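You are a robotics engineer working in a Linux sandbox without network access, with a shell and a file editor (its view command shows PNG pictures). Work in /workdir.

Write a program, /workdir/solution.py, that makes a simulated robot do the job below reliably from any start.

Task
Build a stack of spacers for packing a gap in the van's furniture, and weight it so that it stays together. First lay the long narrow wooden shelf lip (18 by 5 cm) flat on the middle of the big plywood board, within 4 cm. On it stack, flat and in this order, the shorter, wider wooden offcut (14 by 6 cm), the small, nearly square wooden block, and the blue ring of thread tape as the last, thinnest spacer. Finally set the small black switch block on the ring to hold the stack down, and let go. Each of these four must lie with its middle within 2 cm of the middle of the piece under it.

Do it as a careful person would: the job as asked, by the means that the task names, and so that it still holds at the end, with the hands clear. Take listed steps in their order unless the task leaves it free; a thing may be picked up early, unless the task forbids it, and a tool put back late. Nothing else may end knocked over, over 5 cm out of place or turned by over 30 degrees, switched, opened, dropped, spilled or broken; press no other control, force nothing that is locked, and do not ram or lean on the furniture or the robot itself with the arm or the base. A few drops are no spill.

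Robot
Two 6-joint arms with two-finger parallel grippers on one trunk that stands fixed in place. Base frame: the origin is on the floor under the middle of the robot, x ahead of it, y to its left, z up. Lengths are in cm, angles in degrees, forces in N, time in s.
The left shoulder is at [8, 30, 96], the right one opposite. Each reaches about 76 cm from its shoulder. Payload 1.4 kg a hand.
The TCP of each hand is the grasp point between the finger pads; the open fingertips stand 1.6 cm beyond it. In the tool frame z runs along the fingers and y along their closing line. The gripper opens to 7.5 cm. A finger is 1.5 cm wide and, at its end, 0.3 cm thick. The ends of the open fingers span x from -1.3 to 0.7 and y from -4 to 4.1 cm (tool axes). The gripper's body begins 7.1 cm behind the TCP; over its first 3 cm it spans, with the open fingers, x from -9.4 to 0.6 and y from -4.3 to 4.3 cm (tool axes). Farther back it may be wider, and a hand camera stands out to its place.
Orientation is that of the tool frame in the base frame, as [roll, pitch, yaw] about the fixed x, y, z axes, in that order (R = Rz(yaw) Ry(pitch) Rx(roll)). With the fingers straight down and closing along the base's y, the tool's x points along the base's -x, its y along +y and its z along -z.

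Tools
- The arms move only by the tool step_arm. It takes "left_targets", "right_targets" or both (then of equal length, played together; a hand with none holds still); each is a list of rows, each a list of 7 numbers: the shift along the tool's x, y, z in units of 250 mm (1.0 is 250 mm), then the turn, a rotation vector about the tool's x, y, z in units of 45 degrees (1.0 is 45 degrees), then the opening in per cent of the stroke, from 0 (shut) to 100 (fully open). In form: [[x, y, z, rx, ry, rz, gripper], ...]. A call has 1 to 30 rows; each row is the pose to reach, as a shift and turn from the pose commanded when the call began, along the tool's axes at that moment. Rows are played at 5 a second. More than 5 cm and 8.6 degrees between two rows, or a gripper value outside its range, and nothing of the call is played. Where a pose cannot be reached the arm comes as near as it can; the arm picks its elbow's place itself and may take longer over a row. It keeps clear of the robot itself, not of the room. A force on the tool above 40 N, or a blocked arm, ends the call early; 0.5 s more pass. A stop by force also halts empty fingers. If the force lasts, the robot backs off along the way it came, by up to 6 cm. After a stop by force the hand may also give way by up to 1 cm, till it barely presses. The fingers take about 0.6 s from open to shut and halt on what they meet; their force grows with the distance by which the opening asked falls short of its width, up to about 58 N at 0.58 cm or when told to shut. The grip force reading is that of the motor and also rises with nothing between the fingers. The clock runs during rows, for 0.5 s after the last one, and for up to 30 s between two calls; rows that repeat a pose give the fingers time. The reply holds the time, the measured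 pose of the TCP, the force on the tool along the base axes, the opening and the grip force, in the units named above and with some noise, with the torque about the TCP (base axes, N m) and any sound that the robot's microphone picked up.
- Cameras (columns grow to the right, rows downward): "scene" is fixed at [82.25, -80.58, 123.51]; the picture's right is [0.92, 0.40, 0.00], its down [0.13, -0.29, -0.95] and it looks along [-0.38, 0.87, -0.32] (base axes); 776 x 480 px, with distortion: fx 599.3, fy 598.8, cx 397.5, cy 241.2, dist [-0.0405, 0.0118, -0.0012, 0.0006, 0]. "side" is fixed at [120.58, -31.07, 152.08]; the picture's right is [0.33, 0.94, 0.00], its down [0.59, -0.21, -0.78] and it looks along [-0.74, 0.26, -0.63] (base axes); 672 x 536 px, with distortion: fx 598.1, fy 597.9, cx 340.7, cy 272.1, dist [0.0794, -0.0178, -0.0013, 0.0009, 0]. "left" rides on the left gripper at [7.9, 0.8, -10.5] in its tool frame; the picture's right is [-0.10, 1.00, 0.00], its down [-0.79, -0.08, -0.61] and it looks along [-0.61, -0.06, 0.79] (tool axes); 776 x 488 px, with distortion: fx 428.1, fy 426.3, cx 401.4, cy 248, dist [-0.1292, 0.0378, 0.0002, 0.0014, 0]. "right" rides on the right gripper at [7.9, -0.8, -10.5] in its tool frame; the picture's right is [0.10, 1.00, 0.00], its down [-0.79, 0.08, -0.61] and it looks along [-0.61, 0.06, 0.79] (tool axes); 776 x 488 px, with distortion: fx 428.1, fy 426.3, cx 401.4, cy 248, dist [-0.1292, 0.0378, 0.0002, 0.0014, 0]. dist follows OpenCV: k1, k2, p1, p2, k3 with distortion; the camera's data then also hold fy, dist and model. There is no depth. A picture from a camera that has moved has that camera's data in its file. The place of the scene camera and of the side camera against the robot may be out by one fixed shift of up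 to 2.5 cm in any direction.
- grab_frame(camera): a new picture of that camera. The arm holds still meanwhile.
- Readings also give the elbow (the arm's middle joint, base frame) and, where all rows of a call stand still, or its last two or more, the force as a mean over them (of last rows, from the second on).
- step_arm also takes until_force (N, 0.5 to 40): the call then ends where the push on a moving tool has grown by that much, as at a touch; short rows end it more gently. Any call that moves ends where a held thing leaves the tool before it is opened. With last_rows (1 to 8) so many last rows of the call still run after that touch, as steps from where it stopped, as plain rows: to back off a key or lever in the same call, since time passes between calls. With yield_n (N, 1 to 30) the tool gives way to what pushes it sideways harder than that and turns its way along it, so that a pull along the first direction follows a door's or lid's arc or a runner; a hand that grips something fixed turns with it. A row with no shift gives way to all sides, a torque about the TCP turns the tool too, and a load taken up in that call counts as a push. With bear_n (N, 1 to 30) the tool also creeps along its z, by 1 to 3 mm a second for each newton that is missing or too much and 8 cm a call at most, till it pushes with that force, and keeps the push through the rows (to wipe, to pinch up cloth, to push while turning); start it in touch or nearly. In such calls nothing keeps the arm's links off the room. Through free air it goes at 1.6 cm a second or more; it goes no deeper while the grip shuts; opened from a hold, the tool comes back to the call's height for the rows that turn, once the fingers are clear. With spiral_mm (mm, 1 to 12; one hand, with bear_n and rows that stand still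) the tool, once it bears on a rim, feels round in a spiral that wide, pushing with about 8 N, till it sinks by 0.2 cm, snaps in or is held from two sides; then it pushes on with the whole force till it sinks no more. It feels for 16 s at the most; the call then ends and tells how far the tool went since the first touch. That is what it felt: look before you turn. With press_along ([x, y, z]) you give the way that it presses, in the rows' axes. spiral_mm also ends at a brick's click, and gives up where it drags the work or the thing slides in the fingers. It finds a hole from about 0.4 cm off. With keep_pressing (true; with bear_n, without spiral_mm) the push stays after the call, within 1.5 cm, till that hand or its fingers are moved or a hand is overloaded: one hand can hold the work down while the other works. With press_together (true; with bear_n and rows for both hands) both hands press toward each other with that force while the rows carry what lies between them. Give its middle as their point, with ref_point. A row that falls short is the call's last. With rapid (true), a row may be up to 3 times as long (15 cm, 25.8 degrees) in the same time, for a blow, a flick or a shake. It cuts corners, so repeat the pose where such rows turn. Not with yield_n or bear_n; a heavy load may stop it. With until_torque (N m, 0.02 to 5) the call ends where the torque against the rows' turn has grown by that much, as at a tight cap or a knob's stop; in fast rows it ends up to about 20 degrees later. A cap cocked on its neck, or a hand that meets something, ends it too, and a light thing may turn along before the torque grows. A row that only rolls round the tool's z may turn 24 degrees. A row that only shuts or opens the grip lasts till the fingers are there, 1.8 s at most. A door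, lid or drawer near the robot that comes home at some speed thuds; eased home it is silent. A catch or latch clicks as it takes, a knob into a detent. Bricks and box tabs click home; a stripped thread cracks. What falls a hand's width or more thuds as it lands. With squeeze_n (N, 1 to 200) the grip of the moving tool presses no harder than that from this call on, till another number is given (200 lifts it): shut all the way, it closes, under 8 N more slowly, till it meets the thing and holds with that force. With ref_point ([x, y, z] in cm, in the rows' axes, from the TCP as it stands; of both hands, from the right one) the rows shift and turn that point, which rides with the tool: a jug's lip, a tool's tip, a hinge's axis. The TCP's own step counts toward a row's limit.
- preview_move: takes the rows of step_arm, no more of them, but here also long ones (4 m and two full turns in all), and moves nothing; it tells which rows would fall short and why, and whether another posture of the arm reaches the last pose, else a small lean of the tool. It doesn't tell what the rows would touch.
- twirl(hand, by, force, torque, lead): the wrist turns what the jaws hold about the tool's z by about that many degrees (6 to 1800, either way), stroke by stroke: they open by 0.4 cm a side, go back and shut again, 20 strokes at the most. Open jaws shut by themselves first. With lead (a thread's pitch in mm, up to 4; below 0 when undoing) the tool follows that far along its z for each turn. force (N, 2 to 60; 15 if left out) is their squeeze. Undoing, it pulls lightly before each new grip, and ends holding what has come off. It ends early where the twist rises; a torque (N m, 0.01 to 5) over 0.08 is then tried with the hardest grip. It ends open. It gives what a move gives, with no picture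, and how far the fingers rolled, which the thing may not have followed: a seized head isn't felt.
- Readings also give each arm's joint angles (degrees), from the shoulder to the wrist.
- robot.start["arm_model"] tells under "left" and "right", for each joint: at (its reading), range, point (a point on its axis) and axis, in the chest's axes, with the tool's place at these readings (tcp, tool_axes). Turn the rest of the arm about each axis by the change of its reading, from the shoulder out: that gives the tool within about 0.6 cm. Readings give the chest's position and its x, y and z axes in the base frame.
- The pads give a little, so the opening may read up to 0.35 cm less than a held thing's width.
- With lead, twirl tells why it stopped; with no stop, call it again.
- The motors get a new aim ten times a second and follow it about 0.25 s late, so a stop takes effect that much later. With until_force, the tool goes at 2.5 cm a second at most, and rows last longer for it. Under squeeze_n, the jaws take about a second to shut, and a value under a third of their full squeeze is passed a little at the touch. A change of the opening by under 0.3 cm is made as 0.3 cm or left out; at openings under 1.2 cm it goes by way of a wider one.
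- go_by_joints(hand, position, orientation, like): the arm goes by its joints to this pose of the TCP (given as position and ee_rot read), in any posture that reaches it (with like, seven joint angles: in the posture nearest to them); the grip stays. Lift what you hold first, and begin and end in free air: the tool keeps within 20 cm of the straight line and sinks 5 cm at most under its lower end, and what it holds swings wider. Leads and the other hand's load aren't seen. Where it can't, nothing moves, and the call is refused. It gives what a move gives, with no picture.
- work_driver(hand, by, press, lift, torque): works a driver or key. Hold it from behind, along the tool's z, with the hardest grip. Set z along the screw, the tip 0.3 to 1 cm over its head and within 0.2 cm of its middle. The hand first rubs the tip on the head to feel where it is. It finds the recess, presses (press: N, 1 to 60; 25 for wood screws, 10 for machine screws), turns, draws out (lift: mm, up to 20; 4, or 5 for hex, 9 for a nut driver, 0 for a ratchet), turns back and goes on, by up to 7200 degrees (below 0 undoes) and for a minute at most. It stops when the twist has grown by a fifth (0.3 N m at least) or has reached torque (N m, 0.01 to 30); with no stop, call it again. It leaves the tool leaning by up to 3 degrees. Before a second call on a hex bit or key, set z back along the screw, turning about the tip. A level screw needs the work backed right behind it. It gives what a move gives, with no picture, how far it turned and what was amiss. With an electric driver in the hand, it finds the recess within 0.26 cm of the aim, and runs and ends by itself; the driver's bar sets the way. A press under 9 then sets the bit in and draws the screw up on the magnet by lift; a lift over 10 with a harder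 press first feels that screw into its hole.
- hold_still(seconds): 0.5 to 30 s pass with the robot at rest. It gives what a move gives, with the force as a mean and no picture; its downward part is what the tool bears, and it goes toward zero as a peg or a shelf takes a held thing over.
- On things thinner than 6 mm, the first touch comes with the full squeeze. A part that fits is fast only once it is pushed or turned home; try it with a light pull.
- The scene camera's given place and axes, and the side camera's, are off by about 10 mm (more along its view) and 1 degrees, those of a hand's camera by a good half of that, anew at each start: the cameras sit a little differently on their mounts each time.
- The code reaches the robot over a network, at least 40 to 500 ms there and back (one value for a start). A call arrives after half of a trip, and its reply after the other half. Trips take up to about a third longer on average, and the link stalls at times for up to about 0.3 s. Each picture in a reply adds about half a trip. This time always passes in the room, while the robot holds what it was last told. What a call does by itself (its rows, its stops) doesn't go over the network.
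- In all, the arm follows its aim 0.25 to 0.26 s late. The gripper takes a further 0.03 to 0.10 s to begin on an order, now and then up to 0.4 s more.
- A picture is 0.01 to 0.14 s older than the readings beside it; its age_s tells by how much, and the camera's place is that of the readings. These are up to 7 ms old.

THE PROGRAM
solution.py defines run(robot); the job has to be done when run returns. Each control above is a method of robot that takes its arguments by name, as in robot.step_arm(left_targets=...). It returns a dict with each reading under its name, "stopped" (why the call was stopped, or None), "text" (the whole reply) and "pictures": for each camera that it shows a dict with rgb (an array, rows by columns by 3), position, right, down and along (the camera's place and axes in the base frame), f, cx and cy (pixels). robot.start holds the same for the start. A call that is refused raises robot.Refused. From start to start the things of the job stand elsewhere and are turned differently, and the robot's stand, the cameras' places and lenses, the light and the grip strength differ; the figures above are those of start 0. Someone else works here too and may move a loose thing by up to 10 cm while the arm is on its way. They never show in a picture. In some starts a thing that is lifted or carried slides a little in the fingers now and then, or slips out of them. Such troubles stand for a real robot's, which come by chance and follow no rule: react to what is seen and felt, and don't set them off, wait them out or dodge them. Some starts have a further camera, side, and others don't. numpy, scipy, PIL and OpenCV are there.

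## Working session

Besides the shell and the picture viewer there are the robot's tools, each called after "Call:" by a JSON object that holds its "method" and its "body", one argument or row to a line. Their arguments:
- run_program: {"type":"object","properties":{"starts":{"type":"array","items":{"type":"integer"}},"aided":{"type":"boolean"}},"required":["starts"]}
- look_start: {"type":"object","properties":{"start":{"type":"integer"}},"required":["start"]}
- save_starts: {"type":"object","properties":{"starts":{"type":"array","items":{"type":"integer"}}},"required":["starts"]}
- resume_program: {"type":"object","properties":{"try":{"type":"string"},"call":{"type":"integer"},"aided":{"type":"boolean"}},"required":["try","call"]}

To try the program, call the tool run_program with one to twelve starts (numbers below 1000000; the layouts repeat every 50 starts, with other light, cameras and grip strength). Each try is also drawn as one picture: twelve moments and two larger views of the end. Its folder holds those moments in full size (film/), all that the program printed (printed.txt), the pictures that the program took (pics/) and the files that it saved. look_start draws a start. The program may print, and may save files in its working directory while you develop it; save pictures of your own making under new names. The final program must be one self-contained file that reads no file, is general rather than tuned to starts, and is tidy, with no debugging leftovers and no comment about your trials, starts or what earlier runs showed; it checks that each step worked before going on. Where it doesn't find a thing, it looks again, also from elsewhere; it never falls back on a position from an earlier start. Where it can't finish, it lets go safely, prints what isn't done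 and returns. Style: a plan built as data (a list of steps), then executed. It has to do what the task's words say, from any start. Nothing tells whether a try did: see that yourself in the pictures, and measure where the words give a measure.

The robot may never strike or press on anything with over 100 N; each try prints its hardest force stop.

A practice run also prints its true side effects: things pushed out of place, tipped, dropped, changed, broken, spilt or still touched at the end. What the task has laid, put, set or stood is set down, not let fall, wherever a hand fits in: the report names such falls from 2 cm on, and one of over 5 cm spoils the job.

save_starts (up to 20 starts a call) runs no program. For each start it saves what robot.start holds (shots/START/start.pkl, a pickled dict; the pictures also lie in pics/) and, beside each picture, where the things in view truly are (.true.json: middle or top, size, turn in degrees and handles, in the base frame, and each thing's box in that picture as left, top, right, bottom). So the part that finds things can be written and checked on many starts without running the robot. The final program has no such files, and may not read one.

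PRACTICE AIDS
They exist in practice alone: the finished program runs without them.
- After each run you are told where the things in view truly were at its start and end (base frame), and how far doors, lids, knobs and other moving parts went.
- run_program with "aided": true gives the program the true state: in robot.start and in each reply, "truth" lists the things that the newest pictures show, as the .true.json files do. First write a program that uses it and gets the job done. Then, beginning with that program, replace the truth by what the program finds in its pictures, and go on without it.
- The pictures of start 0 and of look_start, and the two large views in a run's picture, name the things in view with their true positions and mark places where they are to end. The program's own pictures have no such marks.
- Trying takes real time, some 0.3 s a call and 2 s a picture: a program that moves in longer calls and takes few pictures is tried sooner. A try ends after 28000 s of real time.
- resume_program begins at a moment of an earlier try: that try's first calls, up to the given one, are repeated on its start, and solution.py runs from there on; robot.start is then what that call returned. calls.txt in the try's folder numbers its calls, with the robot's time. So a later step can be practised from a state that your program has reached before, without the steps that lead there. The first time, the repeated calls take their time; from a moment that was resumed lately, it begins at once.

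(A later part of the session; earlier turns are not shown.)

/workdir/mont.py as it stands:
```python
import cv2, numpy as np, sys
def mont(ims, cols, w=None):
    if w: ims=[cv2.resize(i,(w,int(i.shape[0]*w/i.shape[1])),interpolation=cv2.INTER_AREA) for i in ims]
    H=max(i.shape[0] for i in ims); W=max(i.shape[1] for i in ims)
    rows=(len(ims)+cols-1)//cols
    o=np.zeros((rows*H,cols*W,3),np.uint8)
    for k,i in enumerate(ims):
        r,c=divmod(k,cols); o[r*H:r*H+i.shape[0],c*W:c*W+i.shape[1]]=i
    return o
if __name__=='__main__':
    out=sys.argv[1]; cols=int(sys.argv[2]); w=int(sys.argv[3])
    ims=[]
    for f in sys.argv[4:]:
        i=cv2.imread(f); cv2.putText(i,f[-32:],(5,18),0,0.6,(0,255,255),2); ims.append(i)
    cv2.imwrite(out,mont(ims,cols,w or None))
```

View /workdir/v/a.png

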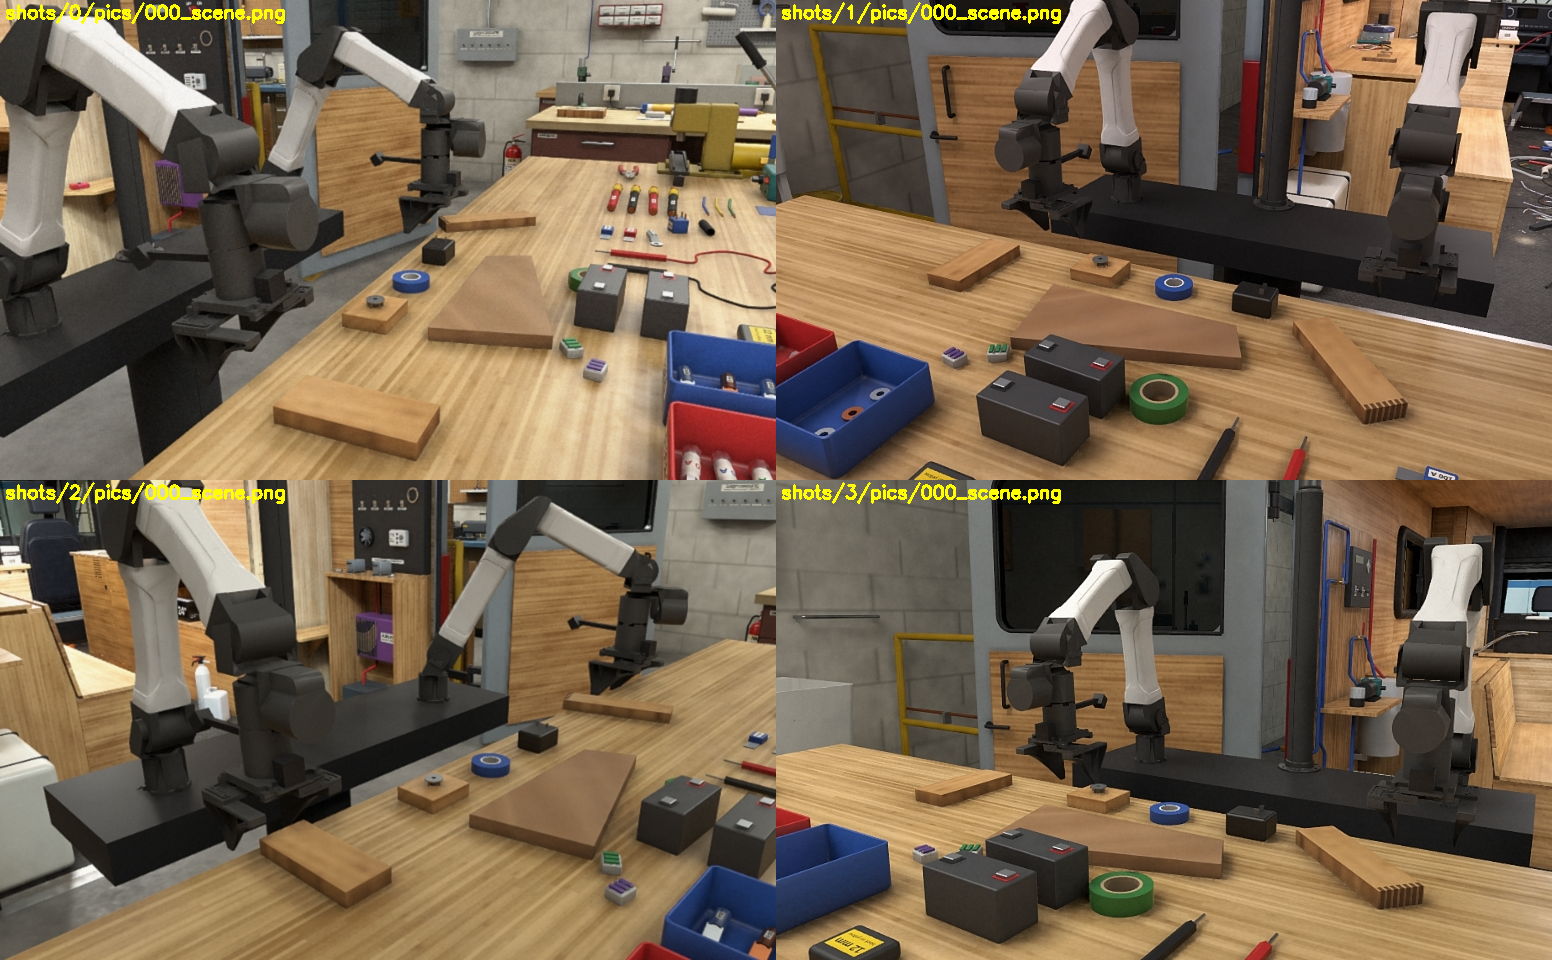

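View /workdir/v/b.png

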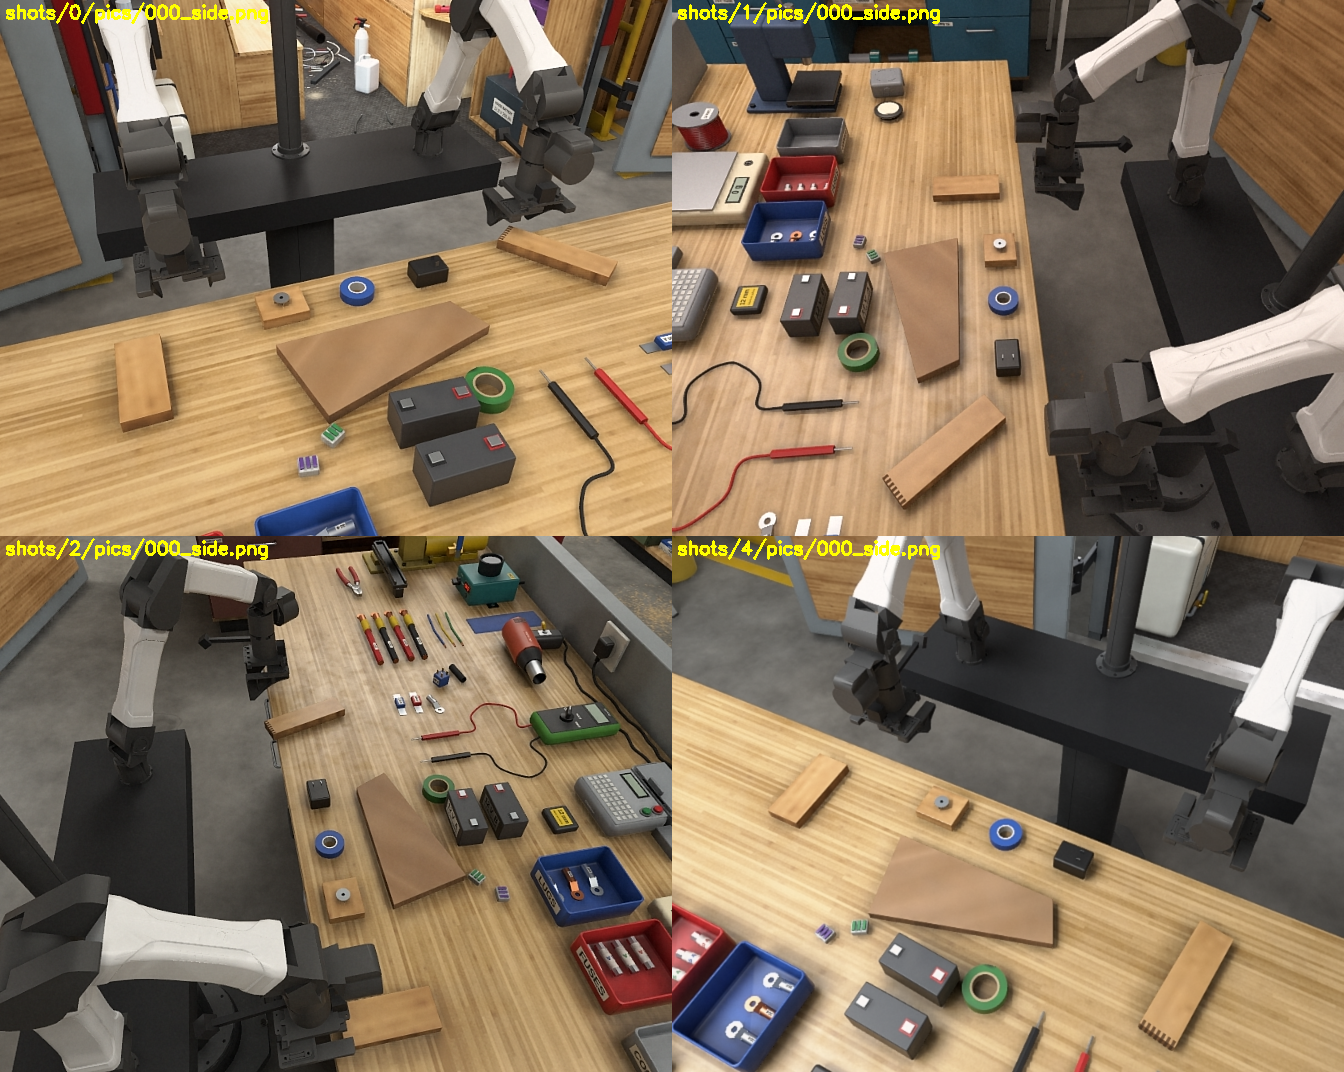

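```bash
cd /workdir; cat > kin.py <<'E'
import numpy as np
from scipy.spatial.transform import Rotation as Rot
def rotv(v): return Rot.from_rotvec(v).as_matrix()
def tool_R(heading,tilt):
    h,t=np.radians([heading,tilt]); f=np.array([np.cos(h),np.sin(h),0]); up=np.array([0,0,1.])
    z=np.sin(t)*f-np.cos(t)*up; x=-np.cos(t)*f-np.sin(t)*up
    return np.column_stack([x,np.cross(z,x),z])
class Kin:
    def __init__(s,m,chest=(0,0,96)):
        s.idx=[i for i,a in enumerate(m['axis']) if np.linalg.norm(a)>.5]
        s.at=np.array(m['at'])[s.idx]; s.rng=np.array(m['range'])[s.idx]
        s.pt=np.array(m['point'])[s.idx]+chest; s.ax=np.array(m['axis'])[s.idx]; s.ax/=np.linalg.norm(s.ax,axis=1)[:,None]
        s.tcp=np.array(m['tcp'])+chest; s.R=Rot.from_matrix(np.array(m['tool_axes']).T).as_matrix()
    def fk(s,q):
        R=np.eye(3); t=np.zeros(3); P=[];A=[]
        for p,a,d in zip(s.pt,s.ax,np.radians(q-s.at)):
            P.append(R@p+t);A.append(R@a)
            Q=rotv(a*d); t=t+R@(p-Q@p); R=R@Q
        return R@s.tcp+t,R@s.R,np.array(P),np.array(A)
    def ik(s,p,R,q=None,margin=2):
        q=s.at.copy() if q is None else q.copy()
        for i in range(60):
            pp,RR,P,A=s.fk(q)
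            e=np.r_[p-pp,20*Rot.from_matrix(R@RR.T).as_rotvec()]
            if np.linalg.norm(e)<.02: return q
            J=np.vstack([np.cross(A,pp-P).T,20*A.T])
            d=np.degrees(np.linalg.solve(J.T@J+.5*np.eye(6),J.T@e)); d*=min(1,25/abs(d).max())
            q=np.clip(q+d,s.rng[:,0]+margin,s.rng[:,1]-margin)
        return None
E
python3 - <<'E'
import pickle
from kin import *
d=pickle.load(open('shots/0/start.pkl','rb'))
K=Kin(d['arm_model']['left'])
print(np.linalg.norm(np.diff(K.pt,axis=0),axis=1))
for z in (91.4,93.2,98.5):
  print('z',z)
  for th in (-35,-20,0,20,30,35,40,45,50,55,60,65):
    row=[]
    for al in (0,15,30,45,60,75,90):
        ok=[]
        q=None
        for r in np.arange(26,76,1.):
            h=al if th>=0 else al-180
            q0=K.at.copy(); q0[5]=np.clip(h,-110,110)
            q=K.ik(np.array([6+r,30,z]),tool_R(h,th),q if q is not None else q0)
            if q is not None: ok.append(r)
            elif ok: break
        row.append(f'{min(ok):.0f}-{max(ok):.0f}' if ok else '  -  ')
    print(th,row)
E
python3 - <<'E'
import cv2,json,numpy as np
from mont import mont
ims=[]
for s in (0,1,8,9,16,27,39,12):
  for cam in ('scene','side'):
    i=cv2.imread(f'shots/{s}/pics/000_{cam}.png')
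    T={t['name']:t for t in json.load(open(f'shots/{s}/pics/000_{cam}.true.json'))['things']}
    for n in ('mounting block','thread tape','switch block'):
      if n in T and 'box' in T[n] and cam=='scene':
        b=T[n]['box']; c=((b[0]+b[2])/2,(b[1]+b[3])/2)
        ims.append(cv2.resize(cv2.getRectSubPix(i,(80,60),c),None,fx=3,fy=3,interpolation=cv2.INTER_CUBIC))
cv2.imwrite('v/a.png',mont(ims,6))
E
```

```text
[ 4.5528233  26.39922347 25.22100712  8.3888855   5.28929107]
z 91.4
-35 ['  -  ', '  -  ', '  -  ', '26-31', '26-58', '26-53', '26-46']
-20 ['  -  ', '  -  ', '  -  ', '  -  ', '26-55', '26-52', '26-47']
0 ['26-44', '26-44', '26-44', '26-45', '26-46', '26-47', '26-48']
20 ['26-53', '26-53', '26-53', '26-52', '26-51', '26-50', '26-47']
30 ['26-58', '26-58', '26-57', '26-55', '26-53', '26-51', '26-47']
35 ['26-60', '26-60', '26-59', '26-57', '26-54', '26-51', '26-46']
40 ['26-62', '26-62', '26-61', '26-59', '26-56', '26-52', '26-45']
45 ['26-65', '26-64', '26-63', '26-60', '26-57', '26-52', '26-44']
50 ['26-67', '26-66', '26-65', '26-62', '26-58', '26-53', '32-42']
55 ['26-69', '26-68', '26-66', '26-63', '26-59', '26-53', '  -  ']
60 ['26-71', '26-70', '26-68', '26-65', '26-60', '26-53', '  -  ']
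65 ['26-72', '26-72', '26-70', '26-66', '26-61', '29-53', '  -  ']
z 93.2
-35 ['  -  ', '  -  ', '  -  ', '26-31', '26-58', '26-52', '26-44']
-20 ['  -  ', '  -  ', '  -  ', '  -  ', '26-55', '26-51', '26-46']
0 ['26-42', '26-42', '26-43', '26-43', '26-44', '26-45', '26-46']
20 ['26-53', '26-52', '26-52', '26-51', '26-50', '26-48', '26-46']
30 ['26-57', '26-57', '26-56', '26-55', '26-53', '26-50', '26-45']
35 ['26-60', '26-59', '26-58', '26-56', '26-54', '26-50', '26-44']
40 ['26-62', '26-61', '26-60', '26-58', '26-55', '26-51', '26-43']
45 ['26-64', '26-64', '26-62', '26-59', '26-56', '26-51', '26-42']
50 ['26-66', '26-66', '26-64', '26-61', '26-57', '26-52', '32-39']
55 ['26-68', '26-68', '26-66', '26-63', '26-58', '26-52', '  -  ']
60 ['26-70', '26-69', '26-68', '26-64', '26-59', '26-52', '  -  ']
65 ['26-72', '26-71', '26-69', '26-66', '26-61', '29-52', '  -  ']
z 98.5
-35 ['  -  ', '  -  ', '  -  ', '26-31', '26-55', '26-48', '26-37']
-20 ['  -  ', '  -  ', '  -  ', '  -  ', '26-51', '26-46', '26-40']
0 ['26-36', '26-36', '26-37', '26-37', '26-38', '26-39', '26-40']
20 ['26-50', '26-50', '26-49', '26-48', '26-46', '26-43', '26-39']
30 ['26-55', '26-54', '26-53', '26-52', '26-49', '26-45', '26-37']
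35 ['26-57', '26-57', '26-55', '26-54', '26-51', '26-46', '26-35']
40 ['26-59', '26-59', '26-58', '26-55', '26-52', '26-46', '  -  ']
45 ['26-62', '26-61', '26-60', '26-57', '26-53', '26-47', '  -  ']
50 ['26-64', '26-64', '26-62', '26-59', '26-55', '26-47', '  -  ']
55 ['26-66', '26-66', '26-64', '26-61', '26-56', '26-48', '  -  ']
60 ['26-68', '26-68', '26-66', '26-62', '26-57', '26-48', '  -  ']
65 ['26-70', '26-70', '26-68', '26-64', '26-59', '30-48', '  -  ']
```

View /workdir/v/a.png

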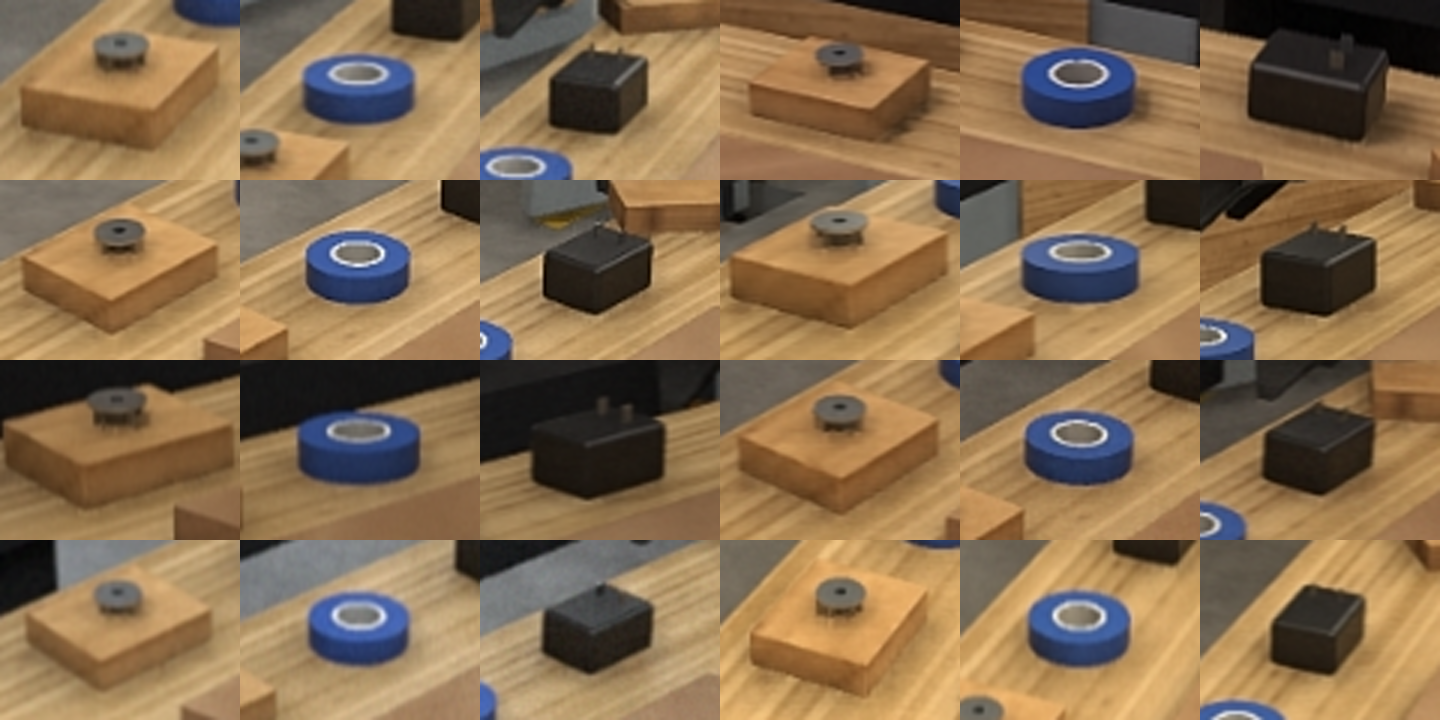

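```bash
cd /workdir; cat > base.py <<'E'
import pickle, time, cv2
CAM={'left':(np.array([7.9,.8,-10.5]),),'right':(np.array([7.9,-.8,-10.5]),)}
def rpy(R): return Rot.from_matrix(R).as_euler('xyz',degrees=True).tolist()
def from_rpy(a): return Rot.from_euler('xyz',a,degrees=True).as_matrix()
LOG=[]
def slim(r):
    o={k:v for k,v in r.items() if k!='pictures'}
    o['pictures']={c:dict(p) for c,p in r.get('pictures',{}).items()}
    for p in o['pictures'].values(): p['png']=cv2.imencode('.png',p.pop('rgb')[:,:,::-1])[1].tobytes()
    return o
class Arm:
    def __init__(s,robot,h):
        s.robot=robot; s.h=h; s.K=Kin(robot.start['arm_model'][h]); s.r=robot.start; s.grip=100
        s.p,s.R=s.meas(); s.q=s.K.ik(s.p,s.R,s.joints())
    def joints(s): return np.array(s.r[s.h+'_joint angles'])[s.K.idx]
    def meas(s): return np.array(s.r[s.h+'_position']),from_rpy(s.r[s.h+'_ee_rot'])
    def play(s,poses,**kw):
        for i in range(0,len(poses),30):
            ch=poses[i:i+30]
            rows=[[*(s.R.T@(p-s.p)/25),*(Rot.from_matrix(s.R.T@R).as_rotvec(degrees=True)/45),s.grip] for p,R in ch]
            s.r=s.robot.step_arm(**{s.h+'_targets':[[float(v) for v in r] for r in rows]},**kw)
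            s.p,s.R=ch[-1]
            if s.r['stopped']: print('STOP',s.r['stopped']); break
        return s.r
    def line(s,p,R=None,step=3.,**kw):
        R=s.R if R is None else R; p=np.array(p,float)
        w=Rot.from_matrix(R@s.R.T).as_rotvec()
        n=max(1,int(np.ceil(max(np.linalg.norm(p-s.p)/step,np.degrees(np.linalg.norm(w))/6))))
        r=s.play([(s.p+(p-s.p)*k/n,rotv(w*k/n)@s.R) for k in range(1,n+1)],**kw)
        q=s.K.ik(p,R,s.joints(),0); s.q=s.joints() if q is None else q
        return r
    def jmove(s,q):
        n=1
        while True:
            P=[s.K.fk(s.q+(q-s.q)*k/n)[:2] for k in range(n+1)]
            P[0]=(s.p,s.R)
            if all(np.linalg.norm(a[0]-b[0])<3.5 and Rot.from_matrix(a[1].T@b[1]).magnitude()<.13 for a,b in zip(P,P[1:])): break
            n+=1
        r=s.play(P[1:]); s.q=q; return r
    def show(s,tag=''):
        p,R=s.meas()
        print(tag,s.h,'t',s.r['time'],'cmd',s.p.round(2),'err',(p-s.p).round(2),Rot.from_matrix(R@s.R.T).as_rotvec(degrees=True).round(1),'q',s.joints(),'F',s.r[s.h+'_ft_force'],'open',s.r[s.h+'_opening'],list(s.r.get('pictures',{})))
def snap(robot,cam,tag):
    r=robot.grab_frame(camera=cam); o=slim(r); o['tag']=tag; LOG.append(o); return r
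def dump(): pickle.dump(LOG,open('log.pkl','wb'))
E
python3 - <<'E'
import pickle
from kin import *
d=pickle.load(open('shots/0/start.pkl','rb'))
rng=np.random.default_rng(0)
h='right'
K=Kin(d['arm_model'][h])
cp=np.array([7.9,-.8,-10.5]); al=np.array([-.61,.06,.79]); dn=np.array([-.79,.08,-.61]); rt=np.array([.1,1,0])
for tgt in ([64,0,93],[52,0,91],[58,-30,91]):
  res=[]
  for i in range(40000):
    q=rng.uniform([-40,-30,5,-85,5,-115],[70,70,130,85,175,115])
    p,R,P,A=K.fk(q); c=p+R@cp; v=R.T@(tgt-c); z=v@al
    if z<15 or p[2]<104: continue
    u,w=v@rt/z*428,v@dn/z*428
    if abs(u)<120 and -150<w<-30:
        dv=tgt-c; D=np.linalg.norm(dv); el=np.degrees(np.arcsin(-dv[2]/D)); res.append((el,D,q.round(),c.round(),p.round()))
  res.sort(key=lambda r:-r[0])
  print(tgt)
  for r in res[:6]: print(round(r[0]),round(r[1]),*r[2:])
E
```

```text
[64, 0, 93]
64 39 [  31.   42.   18.   77.   95. -111.] [ 55. -15. 128.] [ 56.  -7. 117.]
58 37 [ 47.  42.  38.  75. 137. -89.] [ 45.  -7. 124.] [ 51.  -5. 112.]
52 43 [ 17.   3.  84.  41.  74. 112.] [ 39.  -7. 127.] [ 48.  -9. 117.]
51 44 [ 51.  41.  21.  85. 135. -65.] [ 38. -10. 127.] [ 46.  -4. 118.]
51 35 [  6.  21.  78.  39.  53. 103.] [ 46. -12. 120.] [ 54. -11. 110.]
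51 37 [ 55.  42.  40.  74. 138. -77.] [ 41.  -3. 122.] [ 46.   1. 110.]
[52, 0, 91]
67 34 [10. 23. 66. 60. 57. 94.] [ 43. -10. 122.] [ 50.  -9. 111.]
62 45 [ 40.   7.  62.  67. 105. -97.] [ 41. -18. 131.] [ 44.  -9. 121.]
62 36 [ 32.  34.  29.  84.  86. -89.] [ 50. -17. 123.] [ 49.  -7. 114.]
61 28 [  31.   19.   77.   49.   81. -111.] [ 52. -13. 115.] [ 50.  -5. 106.]
61 29 [ 40.  49.  22.  83. 112. -58.] [ 46. -13. 116.] [ 51.  -5. 107.]
60 38 [  67.   15.   82.   51.  134. -110.] [ 33.   2. 124.] [ 37.   5. 112.]
[58, -30, 91]
69 29 [-16.  19.  77.  62.  65.  99.] [ 48. -28. 118.] [ 51. -32. 106.]
66 32 [  28.   41.   51.   79.  144. -104.] [ 54. -18. 120.] [ 55. -22. 108.]
63 43 [   6.    0.   75.   62.  107. -102.] [ 40. -40. 130.] [ 47. -35. 119.]
60 34 [-8.  3. 90. 45. 75. 99.] [ 43. -22. 120.] [ 50. -27. 111.]
55 33 [-2. 28. 51. 78. 77. 70.] [ 43. -19. 118.] [ 51. -23. 108.]
55 38 [-21.  -4.  99.  50.  51.  93.] [ 37. -27. 122.] [ 44. -30. 111.]
```

```bash
cd /workdir; cat > exp1.py <<'E'
def run(robot):
    o=slim(robot.start); o['tag']='start'; LOG.append(o)
    A={h:Arm(robot,h) for h in ('left','right')}
    for h,a in A.items():
        a.line(a.p+[0,0,8]); a.show('up')
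        print(a.r['text'])
        sg=1 if h=='left' else -1
        a.line([32,30*sg,106],tool_R(0,28)); a.show('home')
    for h,a in A.items():
        sg=1 if h=='left' else -1
        home=a.q.copy()
        for q in ([17,3,84,41,74,112],[10,23,66,60,57,94],[40,7,62,67,105,-97],[31,35,25,77,95,-111],[6,0,75,62,107,-102],[-8,3,90,45,75,99]):
            a.jmove(np.array(q,float)); a.show('look'); snap(robot,h,'look'); 
        snap(robot,'scene','scene')
        a.jmove(home)
        for p,hd,t in (([45,10*sg,102],-30*sg,20),([45,10*sg,102],-30*sg,35),([45,10*sg,102],-30*sg,50),([55,2*sg,102],-30*sg,50),([55,2*sg,102],-30*sg,60),([46,30*sg,100],0,20),([46,30*sg,100],0,40),([46,25*sg,100],-60*sg,30),([46,25*sg,100],-90*sg,20)):
            a.line(p,tool_R(hd,t)); a.show('pose'); snap(robot,h,'pose')
            if t==60 or (t==40): snap(robot,'scene','scene'); snap(robot,'side','side')
        a.jmove(home)
    dump()
E
cat kin.py base.py exp1.py > solution.py
```

```text
(no output)
```

Call:
{"method": "run_program", "body": {
  "starts": [1],
  "aided": true
}}

```text
start 1: the program ran to its end; ended at 114 s after 78 calls; force stops 0; side effects: none; picture: runs/003_start1/film.png
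truly, at the start (base frame, cm): shelf lip middle [57.5, 25.7, 90.9], turned 38.0 degrees; plywood offcut middle [60.7, -1.8, 90.9], turned 42.0 degrees; bamboo offcut middle [54.2, -30.3, 90.9], turned 180.0 degrees; mounting block middle [48.0, -12.0, 90.9], turned 90.0 degrees; thread tape middle [48.0, 0.0, 90.8], turned 90.0 degrees; switch block middle [48.0, 12.0, 91.5], turned 90.0 degrees; first pronged nut middle [48.0, -12.0, 92.5], slid to 0.0 (shut 0.0, open 0.8); relays drawer middle [63.5, -9.3, 74.8], slid to 0.0 (shut 0.0, open 36.8); strip fuse middle [72.0, 37.0, 90.6], turned -93.0 degrees; main bench second door middle [46.9, 39.2, 48.4], turned to 0.0 degrees (shut 0.0, open 105.0); pliers drawer middle [63.8, -57.8, 76.5], slid to 0.0 (shut 0.0, open 36.8)
truly, at the end (base frame, cm): shelf lip middle [57.5, 25.7, 90.9], turned 38.0 degrees; plywood offcut middle [60.7, -1.8, 90.9], turned 42.0 degrees; bamboo offcut middle [54.2, -30.3, 90.9], turned 180.0 degrees; mounting block middle [48.0, -12.0, 90.9], turned 90.0 degrees; thread tape middle [48.0, 0.0, 90.8], turned 90.0 degrees; switch block middle [48.0, 12.0, 91.5], turned 90.0 degrees; first pronged nut middle [48.0, -12.0, 92.5], slid to 0.0 (shut 0.0, open 0.8); strip fuse middle [72.0, 37.0, 90.6], turned -93.0 degrees
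truly, parts that move: first pronged nut slides from 0 (shut) to 8 (open) mm: 0 at the start, 0 to 0 on the way, 0 at the end; relays drawer slides from 0 (shut) to 368 (open) mm: 0 at the start, 0 to 0 on the way, 0 at the end; main bench second door turns from 0 (shut) to 105 (open) degrees: 0 at the start, 0 to 0 on the way, 0 at the end; pliers drawer slides from 0 (shut) to 368 (open) mm: 0 at the start, 0 to 0 on the way, 0 at the end
.2  65.  -54.2] F [-8.0, -0.1, -5.0] open 7.5 []
pose left t 56.2 cmd [ 46.  25. 100.] err [-0.15  0.05  0.13] [-0.6 -0.1  0.5] q [  4.6  29.8  60.8  87.3  69.5 -84.5] F [-6.8, 0.5, -2.5] open 7.5 []
look right t 63.6 cmd [ 47.59  -8.39 117.23] err [ 0.01 -0.16  0.01] [-0.3  0.  -0.2] q [ 16.9   3.   83.8  41.4  74.2 111.8] F [-4.7, -2.6, -2.9] open 7.5 []
look right t 65.5 cmd [ 49.81  -9.34 110.63] err [-0.14  0.05  0.18] [-0.1 -0.2 -0.2] q [10.2 22.5 66.3 59.9 57.4 94.3] F [-8.9, -0.2, -5.3] open 7.5 []
look right t 72.6 cmd [ 43.53  -9.64 120.88] err [ 0.25  0.16 -0.57] [ 0.1  0.8 -0.3] q [ 39.8   7.6  62.3  66.8 104.6 -96.5] F [4.3, 2.4, 4.6] open 7.5 []
look right t 74.6 cmd [ 53.95  -7.65 118.87] err [-0.22 -0.06  0.28] [ 0.2 -0.4 -0.2] q [  31.1   33.3   27.6   75.6   95.2 -110.8] F [-7.5, -3.0, -7.1] open 7.5 []
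look right t 77.4 cmd [ 46.53 -34.77 119.03] err [ 0.16  0.24 -0.2 ] [-0.   0.8  0.7] q [   6.1    0.6   74.4   62.7  106.5 -102.4] F [3.1, 1.7, 4.0] open 7.5 []
look right t 84.3 cmd [ 50.38 -27.65 110.93] err [-0.1   0.09  0.14] [-0.4 -0.1  0.3] q [-7.9  2.8 89.9 45.2 75.1 98.5] F [-5.9, 1.2, -3.9] open 7.5 []
pose right t 91.3 cmd [ 45. -10. 102.] err [-0.08 -0.23  0.18] [ 0.  -0.6 -0.5] q [26.9 30.1 56.6 72.8 89.4 -2.5] F [-8.1, -4.2, -5.3] open 7.5 []
pose right t 93.1 cmd [ 45. -10. 102.] err [ 0.13 -0.06 -0.3 ] [-0.3  0.6 -0.4] q [26.6 15.2 82.7 47.8 88.3 -2.5] F [6.5, 3.6, 2.7] open 7.5 []
pose right t 94.7 cmd [ 45. -10. 102.] err [ 0.05  0.1  -0.27] [-0.4  0.7 -0. ] q [ 26.4   3.1 104.3  23.4  87.3  -2.4] F [3.1, 1.9, 2.1] open 7.5 []
pose right t 96.8 cmd [ 55.  -2. 102.] err [-0.08 -0.18  0.33] [ 0.3 -0.4  0.2] q [29.5 30.5 68.1 30.9 89.4 -0.4] F [-9.0, -6.3, -3.6] open 7.5 []
pose right t 98.2 cmd [ 55.  -2. 102.] err [ 0.15 -0.07 -0.7 ] [-0.5  0.8  0.1] q [29.5 24.8 84.8 11.3 89.4 -0.3] F [6.5, 3.4, 1.4] open 7.5 []
pose right t 102.0 cmd [ 46. -30. 100.] err [-0.07  0.16  0.17] [ 0.2 -0.3 -0.2] q [ 0.2 19.3 76.9 63.5 89.9  0.4] F [-8.9, 0.1, -3.1] open 7.5 []
pose right t 103.8 cmd [ 46. -30. 100.] err [ 0.1   0.11 -0.16] [0.2 0.7 0.2] q [1.00e-01 2.40e+00 1.04e+02 3.43e+01 8.98e+01 0.00e+00] F [5.2, 1.1, 1.7] open 7.5 []
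pose right t 107.7 cmd [ 46. -25. 100.] err [-0.11 -0.21  0.08] [-0.1 -0.  -0.5] q [  1.5  18.4  79.2  65.3  65.  -54.1] F [-8.7, -0.1, -4.4] open 7.5 []
pose right t 110.0 cmd [ 46. -25. 100.] err [-0.07 -0.05  0.16] [ 0.4 -0.  -0.6] q [  4.7  30.1  60.2  87.7  69.7 -84.4] F [-5.8, -1.1, -3.1] open 7.5 []
```

```bash
cd /workdir; ls runs/003_start1 runs/003_start1/pics | head -70 | tr '\n' ' '; head -40 runs/003_start1/printed.txt | cut -c1-260; head -5 runs/003_start1/calls.txt | cut -c1-300; python3 - <<'E'
import pickle,cv2,numpy as np
from mont import mont
L=pickle.load(open('runs/003_start1/log.pkl','rb'))
ims=[]
for i,o in enumerate(L):
    if o['tag']=='look' and 'right' in o['pictures']:
        im=cv2.imdecode(np.frombuffer(o['pictures']['right']['png'],np.uint8),1); cv2.putText(im,str(i),(5,20),0,.7,(0,255,255),2); ims.append(im)
cv2.imwrite('v/a.png',mont(ims,2))
print(L[1].keys())
E
```

```text
runs/003_start1: calls.txt film film.png log.pkl pics printed.txt solution.py  runs/003_start1/pics: 000_left.json 000_left.png 000_right.json 000_right.png 000_scene.json 000_scene.png 000_side.json 000_side.png 007_left.json 007_left.png 010_left.json 010_left.png 013_left.json 013_left.png 015_left.json 015_left.png 018_left.json 018_left.png 021_left.json 021_left.png 022_scene.json 022_scene.png 026_left.json 026_left.png 028_left.json 028_left.png 030_left.json 030_left.png 033_left.json 033_left.png 035_left.json 035_left.png 036_scene.json 036_scene.png 037_side.json 037_side.png 039_left.json 039_left.png 042_left.json 042_left.png 043_scene.json 043_scene.png 044_side.json 044_side.png 046_left.json 046_left.png 049_left.json 049_left.png 053_right.json 053_right.png 055_right.json 055_right.png 058_right.json 058_right.png 060_right.json 060_right.png 062_right.json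 062_right.png 066_right.json 066_right.png up left t 1.3 cmd [30.73 30.25 96.51] err [-0.19  0.03 -0.4 ] [0.  0.8 0.1] q [ -0.3   4.3 104.5  71.6  90.5  -0.3] F [-0.3, 1.0, -3.4] open 7.5 []
time: 1.3
left_position: [30.54, 30.28, 96.11]
left_ee_rot: [179.5, -0.4, 180.0]
left_ft_force: [-0.3, 1.0, -3.4]
left_wrist_torque: [0.01, -0.06, 0.03]
left_opening: 7.5
left_grip_force: 0.1
left_joint angles: [-0.3, 4.3, 0.0, 104.5, 71.6, 90.5, -0.3]
left_elbow: [10.0, 30.02, 122.31]
right_position: [30.59, -30.19, 88.46]
right_ee_rot: [-179.9, 0.2, 179.9]
right_ft_force: [0.3, -0.2, -0.6]
right_wrist_torque: [-0.01, 0.04, 0.01]
right_opening: 7.5
right_grip_force: 0.2
right_joint angles: [-0.3, 7.9, 0.0, 118.4, 53.6, 90.1, -0.2]
right_elbow: [11.61, -30.0, 122.09]
left joints allow a turn about the tool's z of: [120.0, -120.0]
chest position: [0.02, -0.01, 96.01]
chest axes: [[1.0, 0.0, 0.0], [0.0, 1.0, 0.0], [0.0, 0.0, 1.0]]
home left t 3.0 cmd [ 32.  30. 106.] err [-0.25  0.1  -0.47] [ 0.2  1.4 -0. ] q [-1.000e-01 -1.560e+01  1.019e+02  6.710e+01  9.010e+01 -2.000e-01] F [-2.5, 0.5, -3.6] open 7.5 []
up right t 4.4 cmd [ 30.59 -30.17  96.46] err [-0.13  0.02 -0.4 ] [0.  0.8 0.1] q [ -0.2   4.3 104.7  71.6  90.1  -0.2] F [-3.0, -0.5, -4.0] open 7.5 []
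time: 4.4
left_position: [31.75, 30.08, 105.55]
left_ee_rot: [179.8, 26.6, 179.9]
left_ft_force: [-1.4, 0.0, -1.6]
left_wrist_torque: [0.02, 0.01, -0.03]
left_opening: 7.5
left_grip_force: 0.0
left_joint angles: [-0.1, -15.6, 0.0, 101.9, 67.1, 90.1, -0.2]
left_elbow: [0.89, 29.98, 121.42]
right_position: [30.46, -30.15, 96.06]
right_ee_rot: [-179.9, -0.6, -180.0]
right_ft_force: [-3.0, -0.5, -4.0]
right_wrist_torque: [-0.01, -0.03, 0.03]
right_opening: 7.5
right_grip_force: 0.2
right_joint angles: [-0.2, 4.3, 0.0, 104.7, 71.6, 90.1, -0.2]
right_elbow: [9.99, -30.01, 122.31]
1 1.3 s step_arm
2 3.0 s step_arm
3 4.4 s step_arm
4 6.1 s step_arm
5 9.7 s step_arm
dict_keys(['stopped', 'text', 'taken', 'truth', 'pictures', 'tag'])
```

View /workdir/v/a.png

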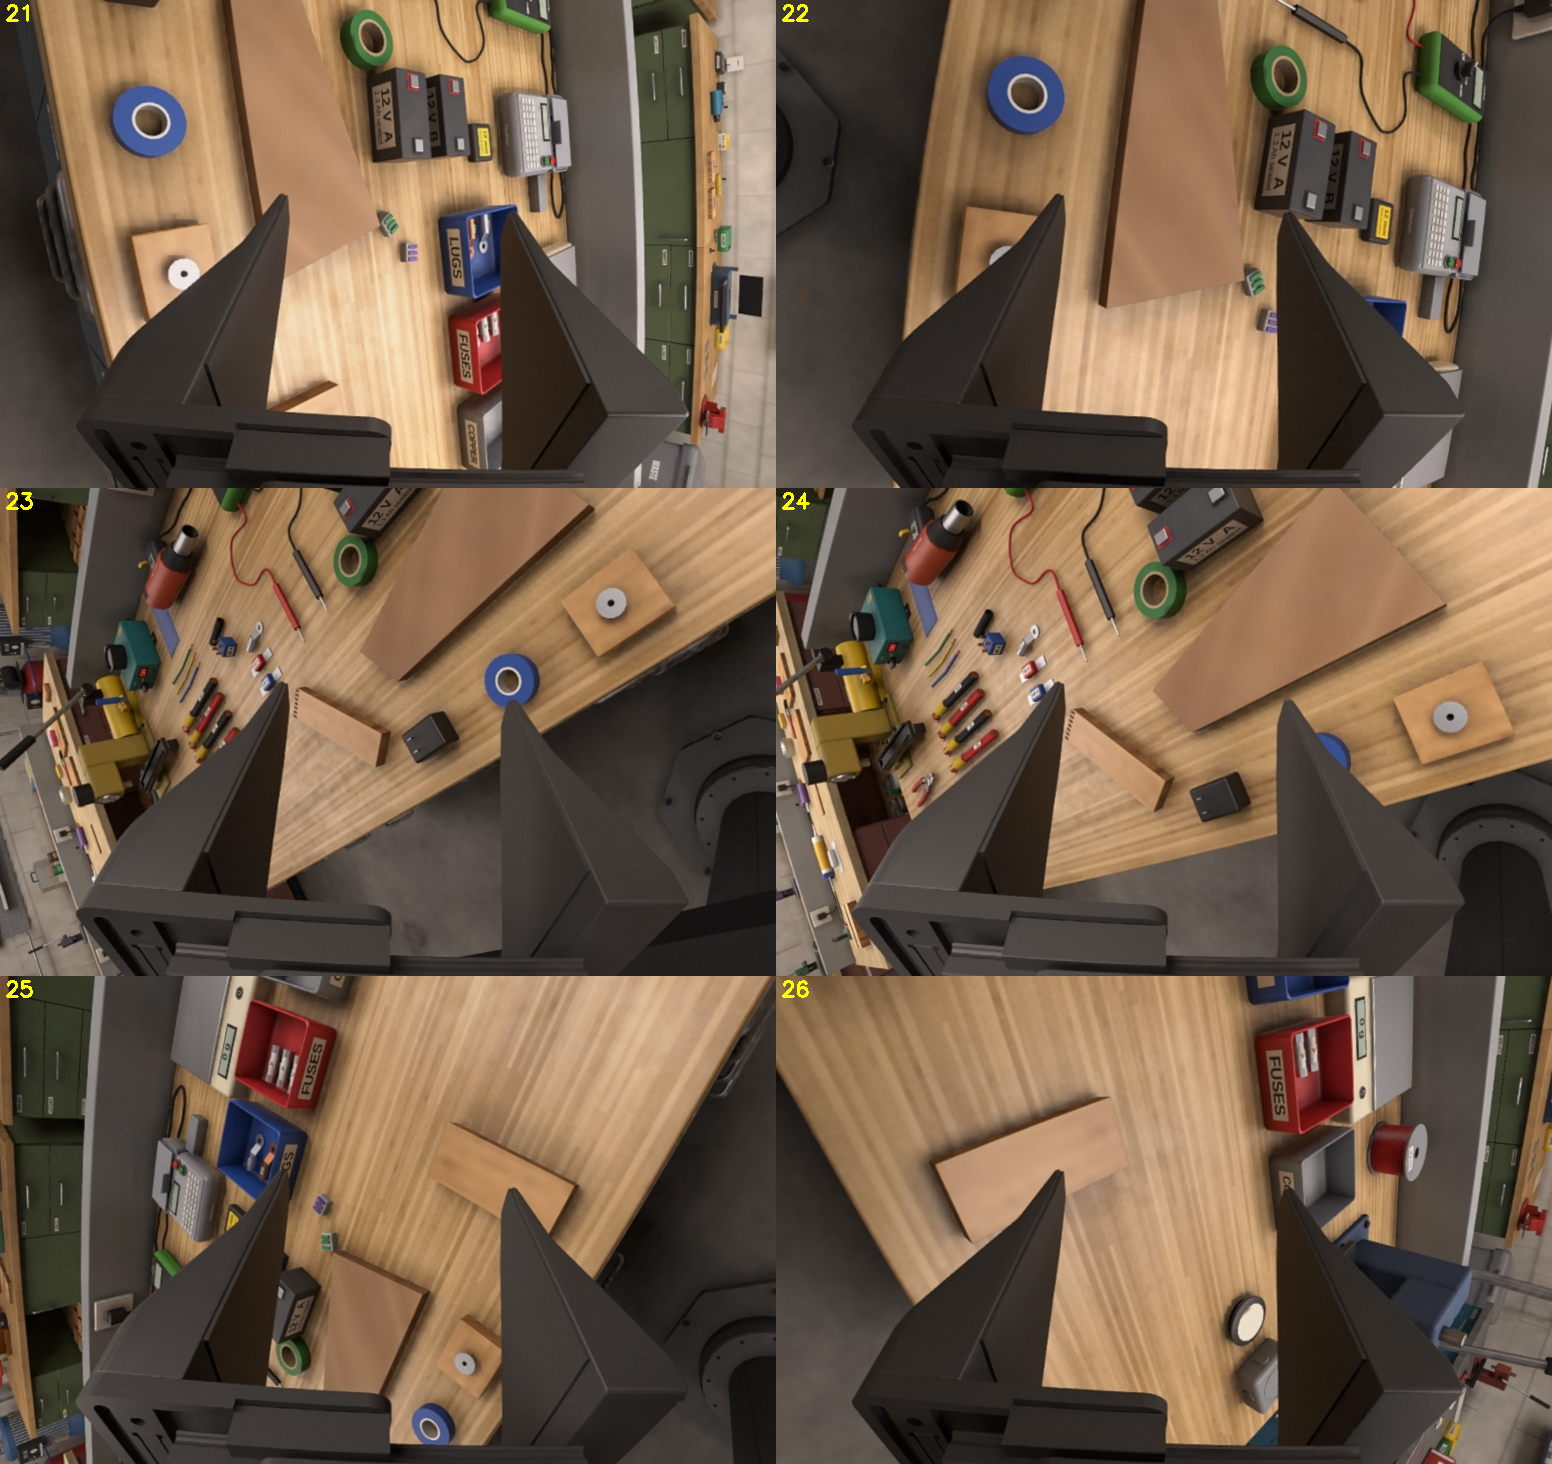

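```bash
cd /workdir; cat > lg.py <<'E'
import pickle,cv2,numpy as np
def load(run):
    L=pickle.load(open(f'{run}/log.pkl','rb'))
    for o in L:
        for p in o['pictures'].values(): p['rgb']=cv2.imdecode(np.frombuffer(p['png'],np.uint8),1)[:,:,::-1].copy()
    return L
E
python3 - <<'E'
from lg import *
from mont import mont
L=load('runs/003_start1')
print([(i,o['tag'],list(o['pictures'])) for i,o in enumerate(L)])
ims=[]
for i in (8,9,10,11,15,16,13,14,17):
    for c,p in L[i]['pictures'].items():
        im=p['rgb'][:,:,::-1].copy(); cv2.putText(im,str(i),(5,20),0,.7,(0,255,255),2); ims.append(im)
cv2.imwrite('v/a.png',mont(ims,3,560))
E
```

```text
[(0, 'start', ['scene', 'right', 'left', 'side']), (1, 'look', ['left']), (2, 'look', ['left']), (3, 'look', ['left']), (4, 'look', ['left']), (5, 'look', ['left']), (6, 'look', ['left']), (7, 'scene', ['scene']), (8, 'pose', ['left']), (9, 'pose', ['left']), (10, 'pose', ['left']), (11, 'pose', ['left']), (12, 'pose', ['left']), (13, 'scene', ['scene']), (14, 'side', ['side']), (15, 'pose', ['left']), (16, 'pose', ['left']), (17, 'scene', ['scene']), (18, 'side', ['side']), (19, 'pose', ['left']), (20, 'pose', ['left']), (21, 'look', ['right']), (22, 'look', ['right']), (23, 'look', ['right']), (24, 'look', ['right']), (25, 'look', ['right']), (26, 'look', ['right']), (27, 'scene', ['scene']), (28, 'pose', ['right']), (29, 'pose', ['right']), (30, 'pose', ['right']), (31, 'pose', ['right']), (32, 'pose', ['right']), (33, 'scene', ['scene']), (34, 'side', ['side']), (35, 'pose', ['right']), (36, 'pose', ['right']), (37, 'scene', ['scene']), (38, 'side', ['side']), (39, 'pose', ['right']), (40, 'pose', ['right'])]
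```

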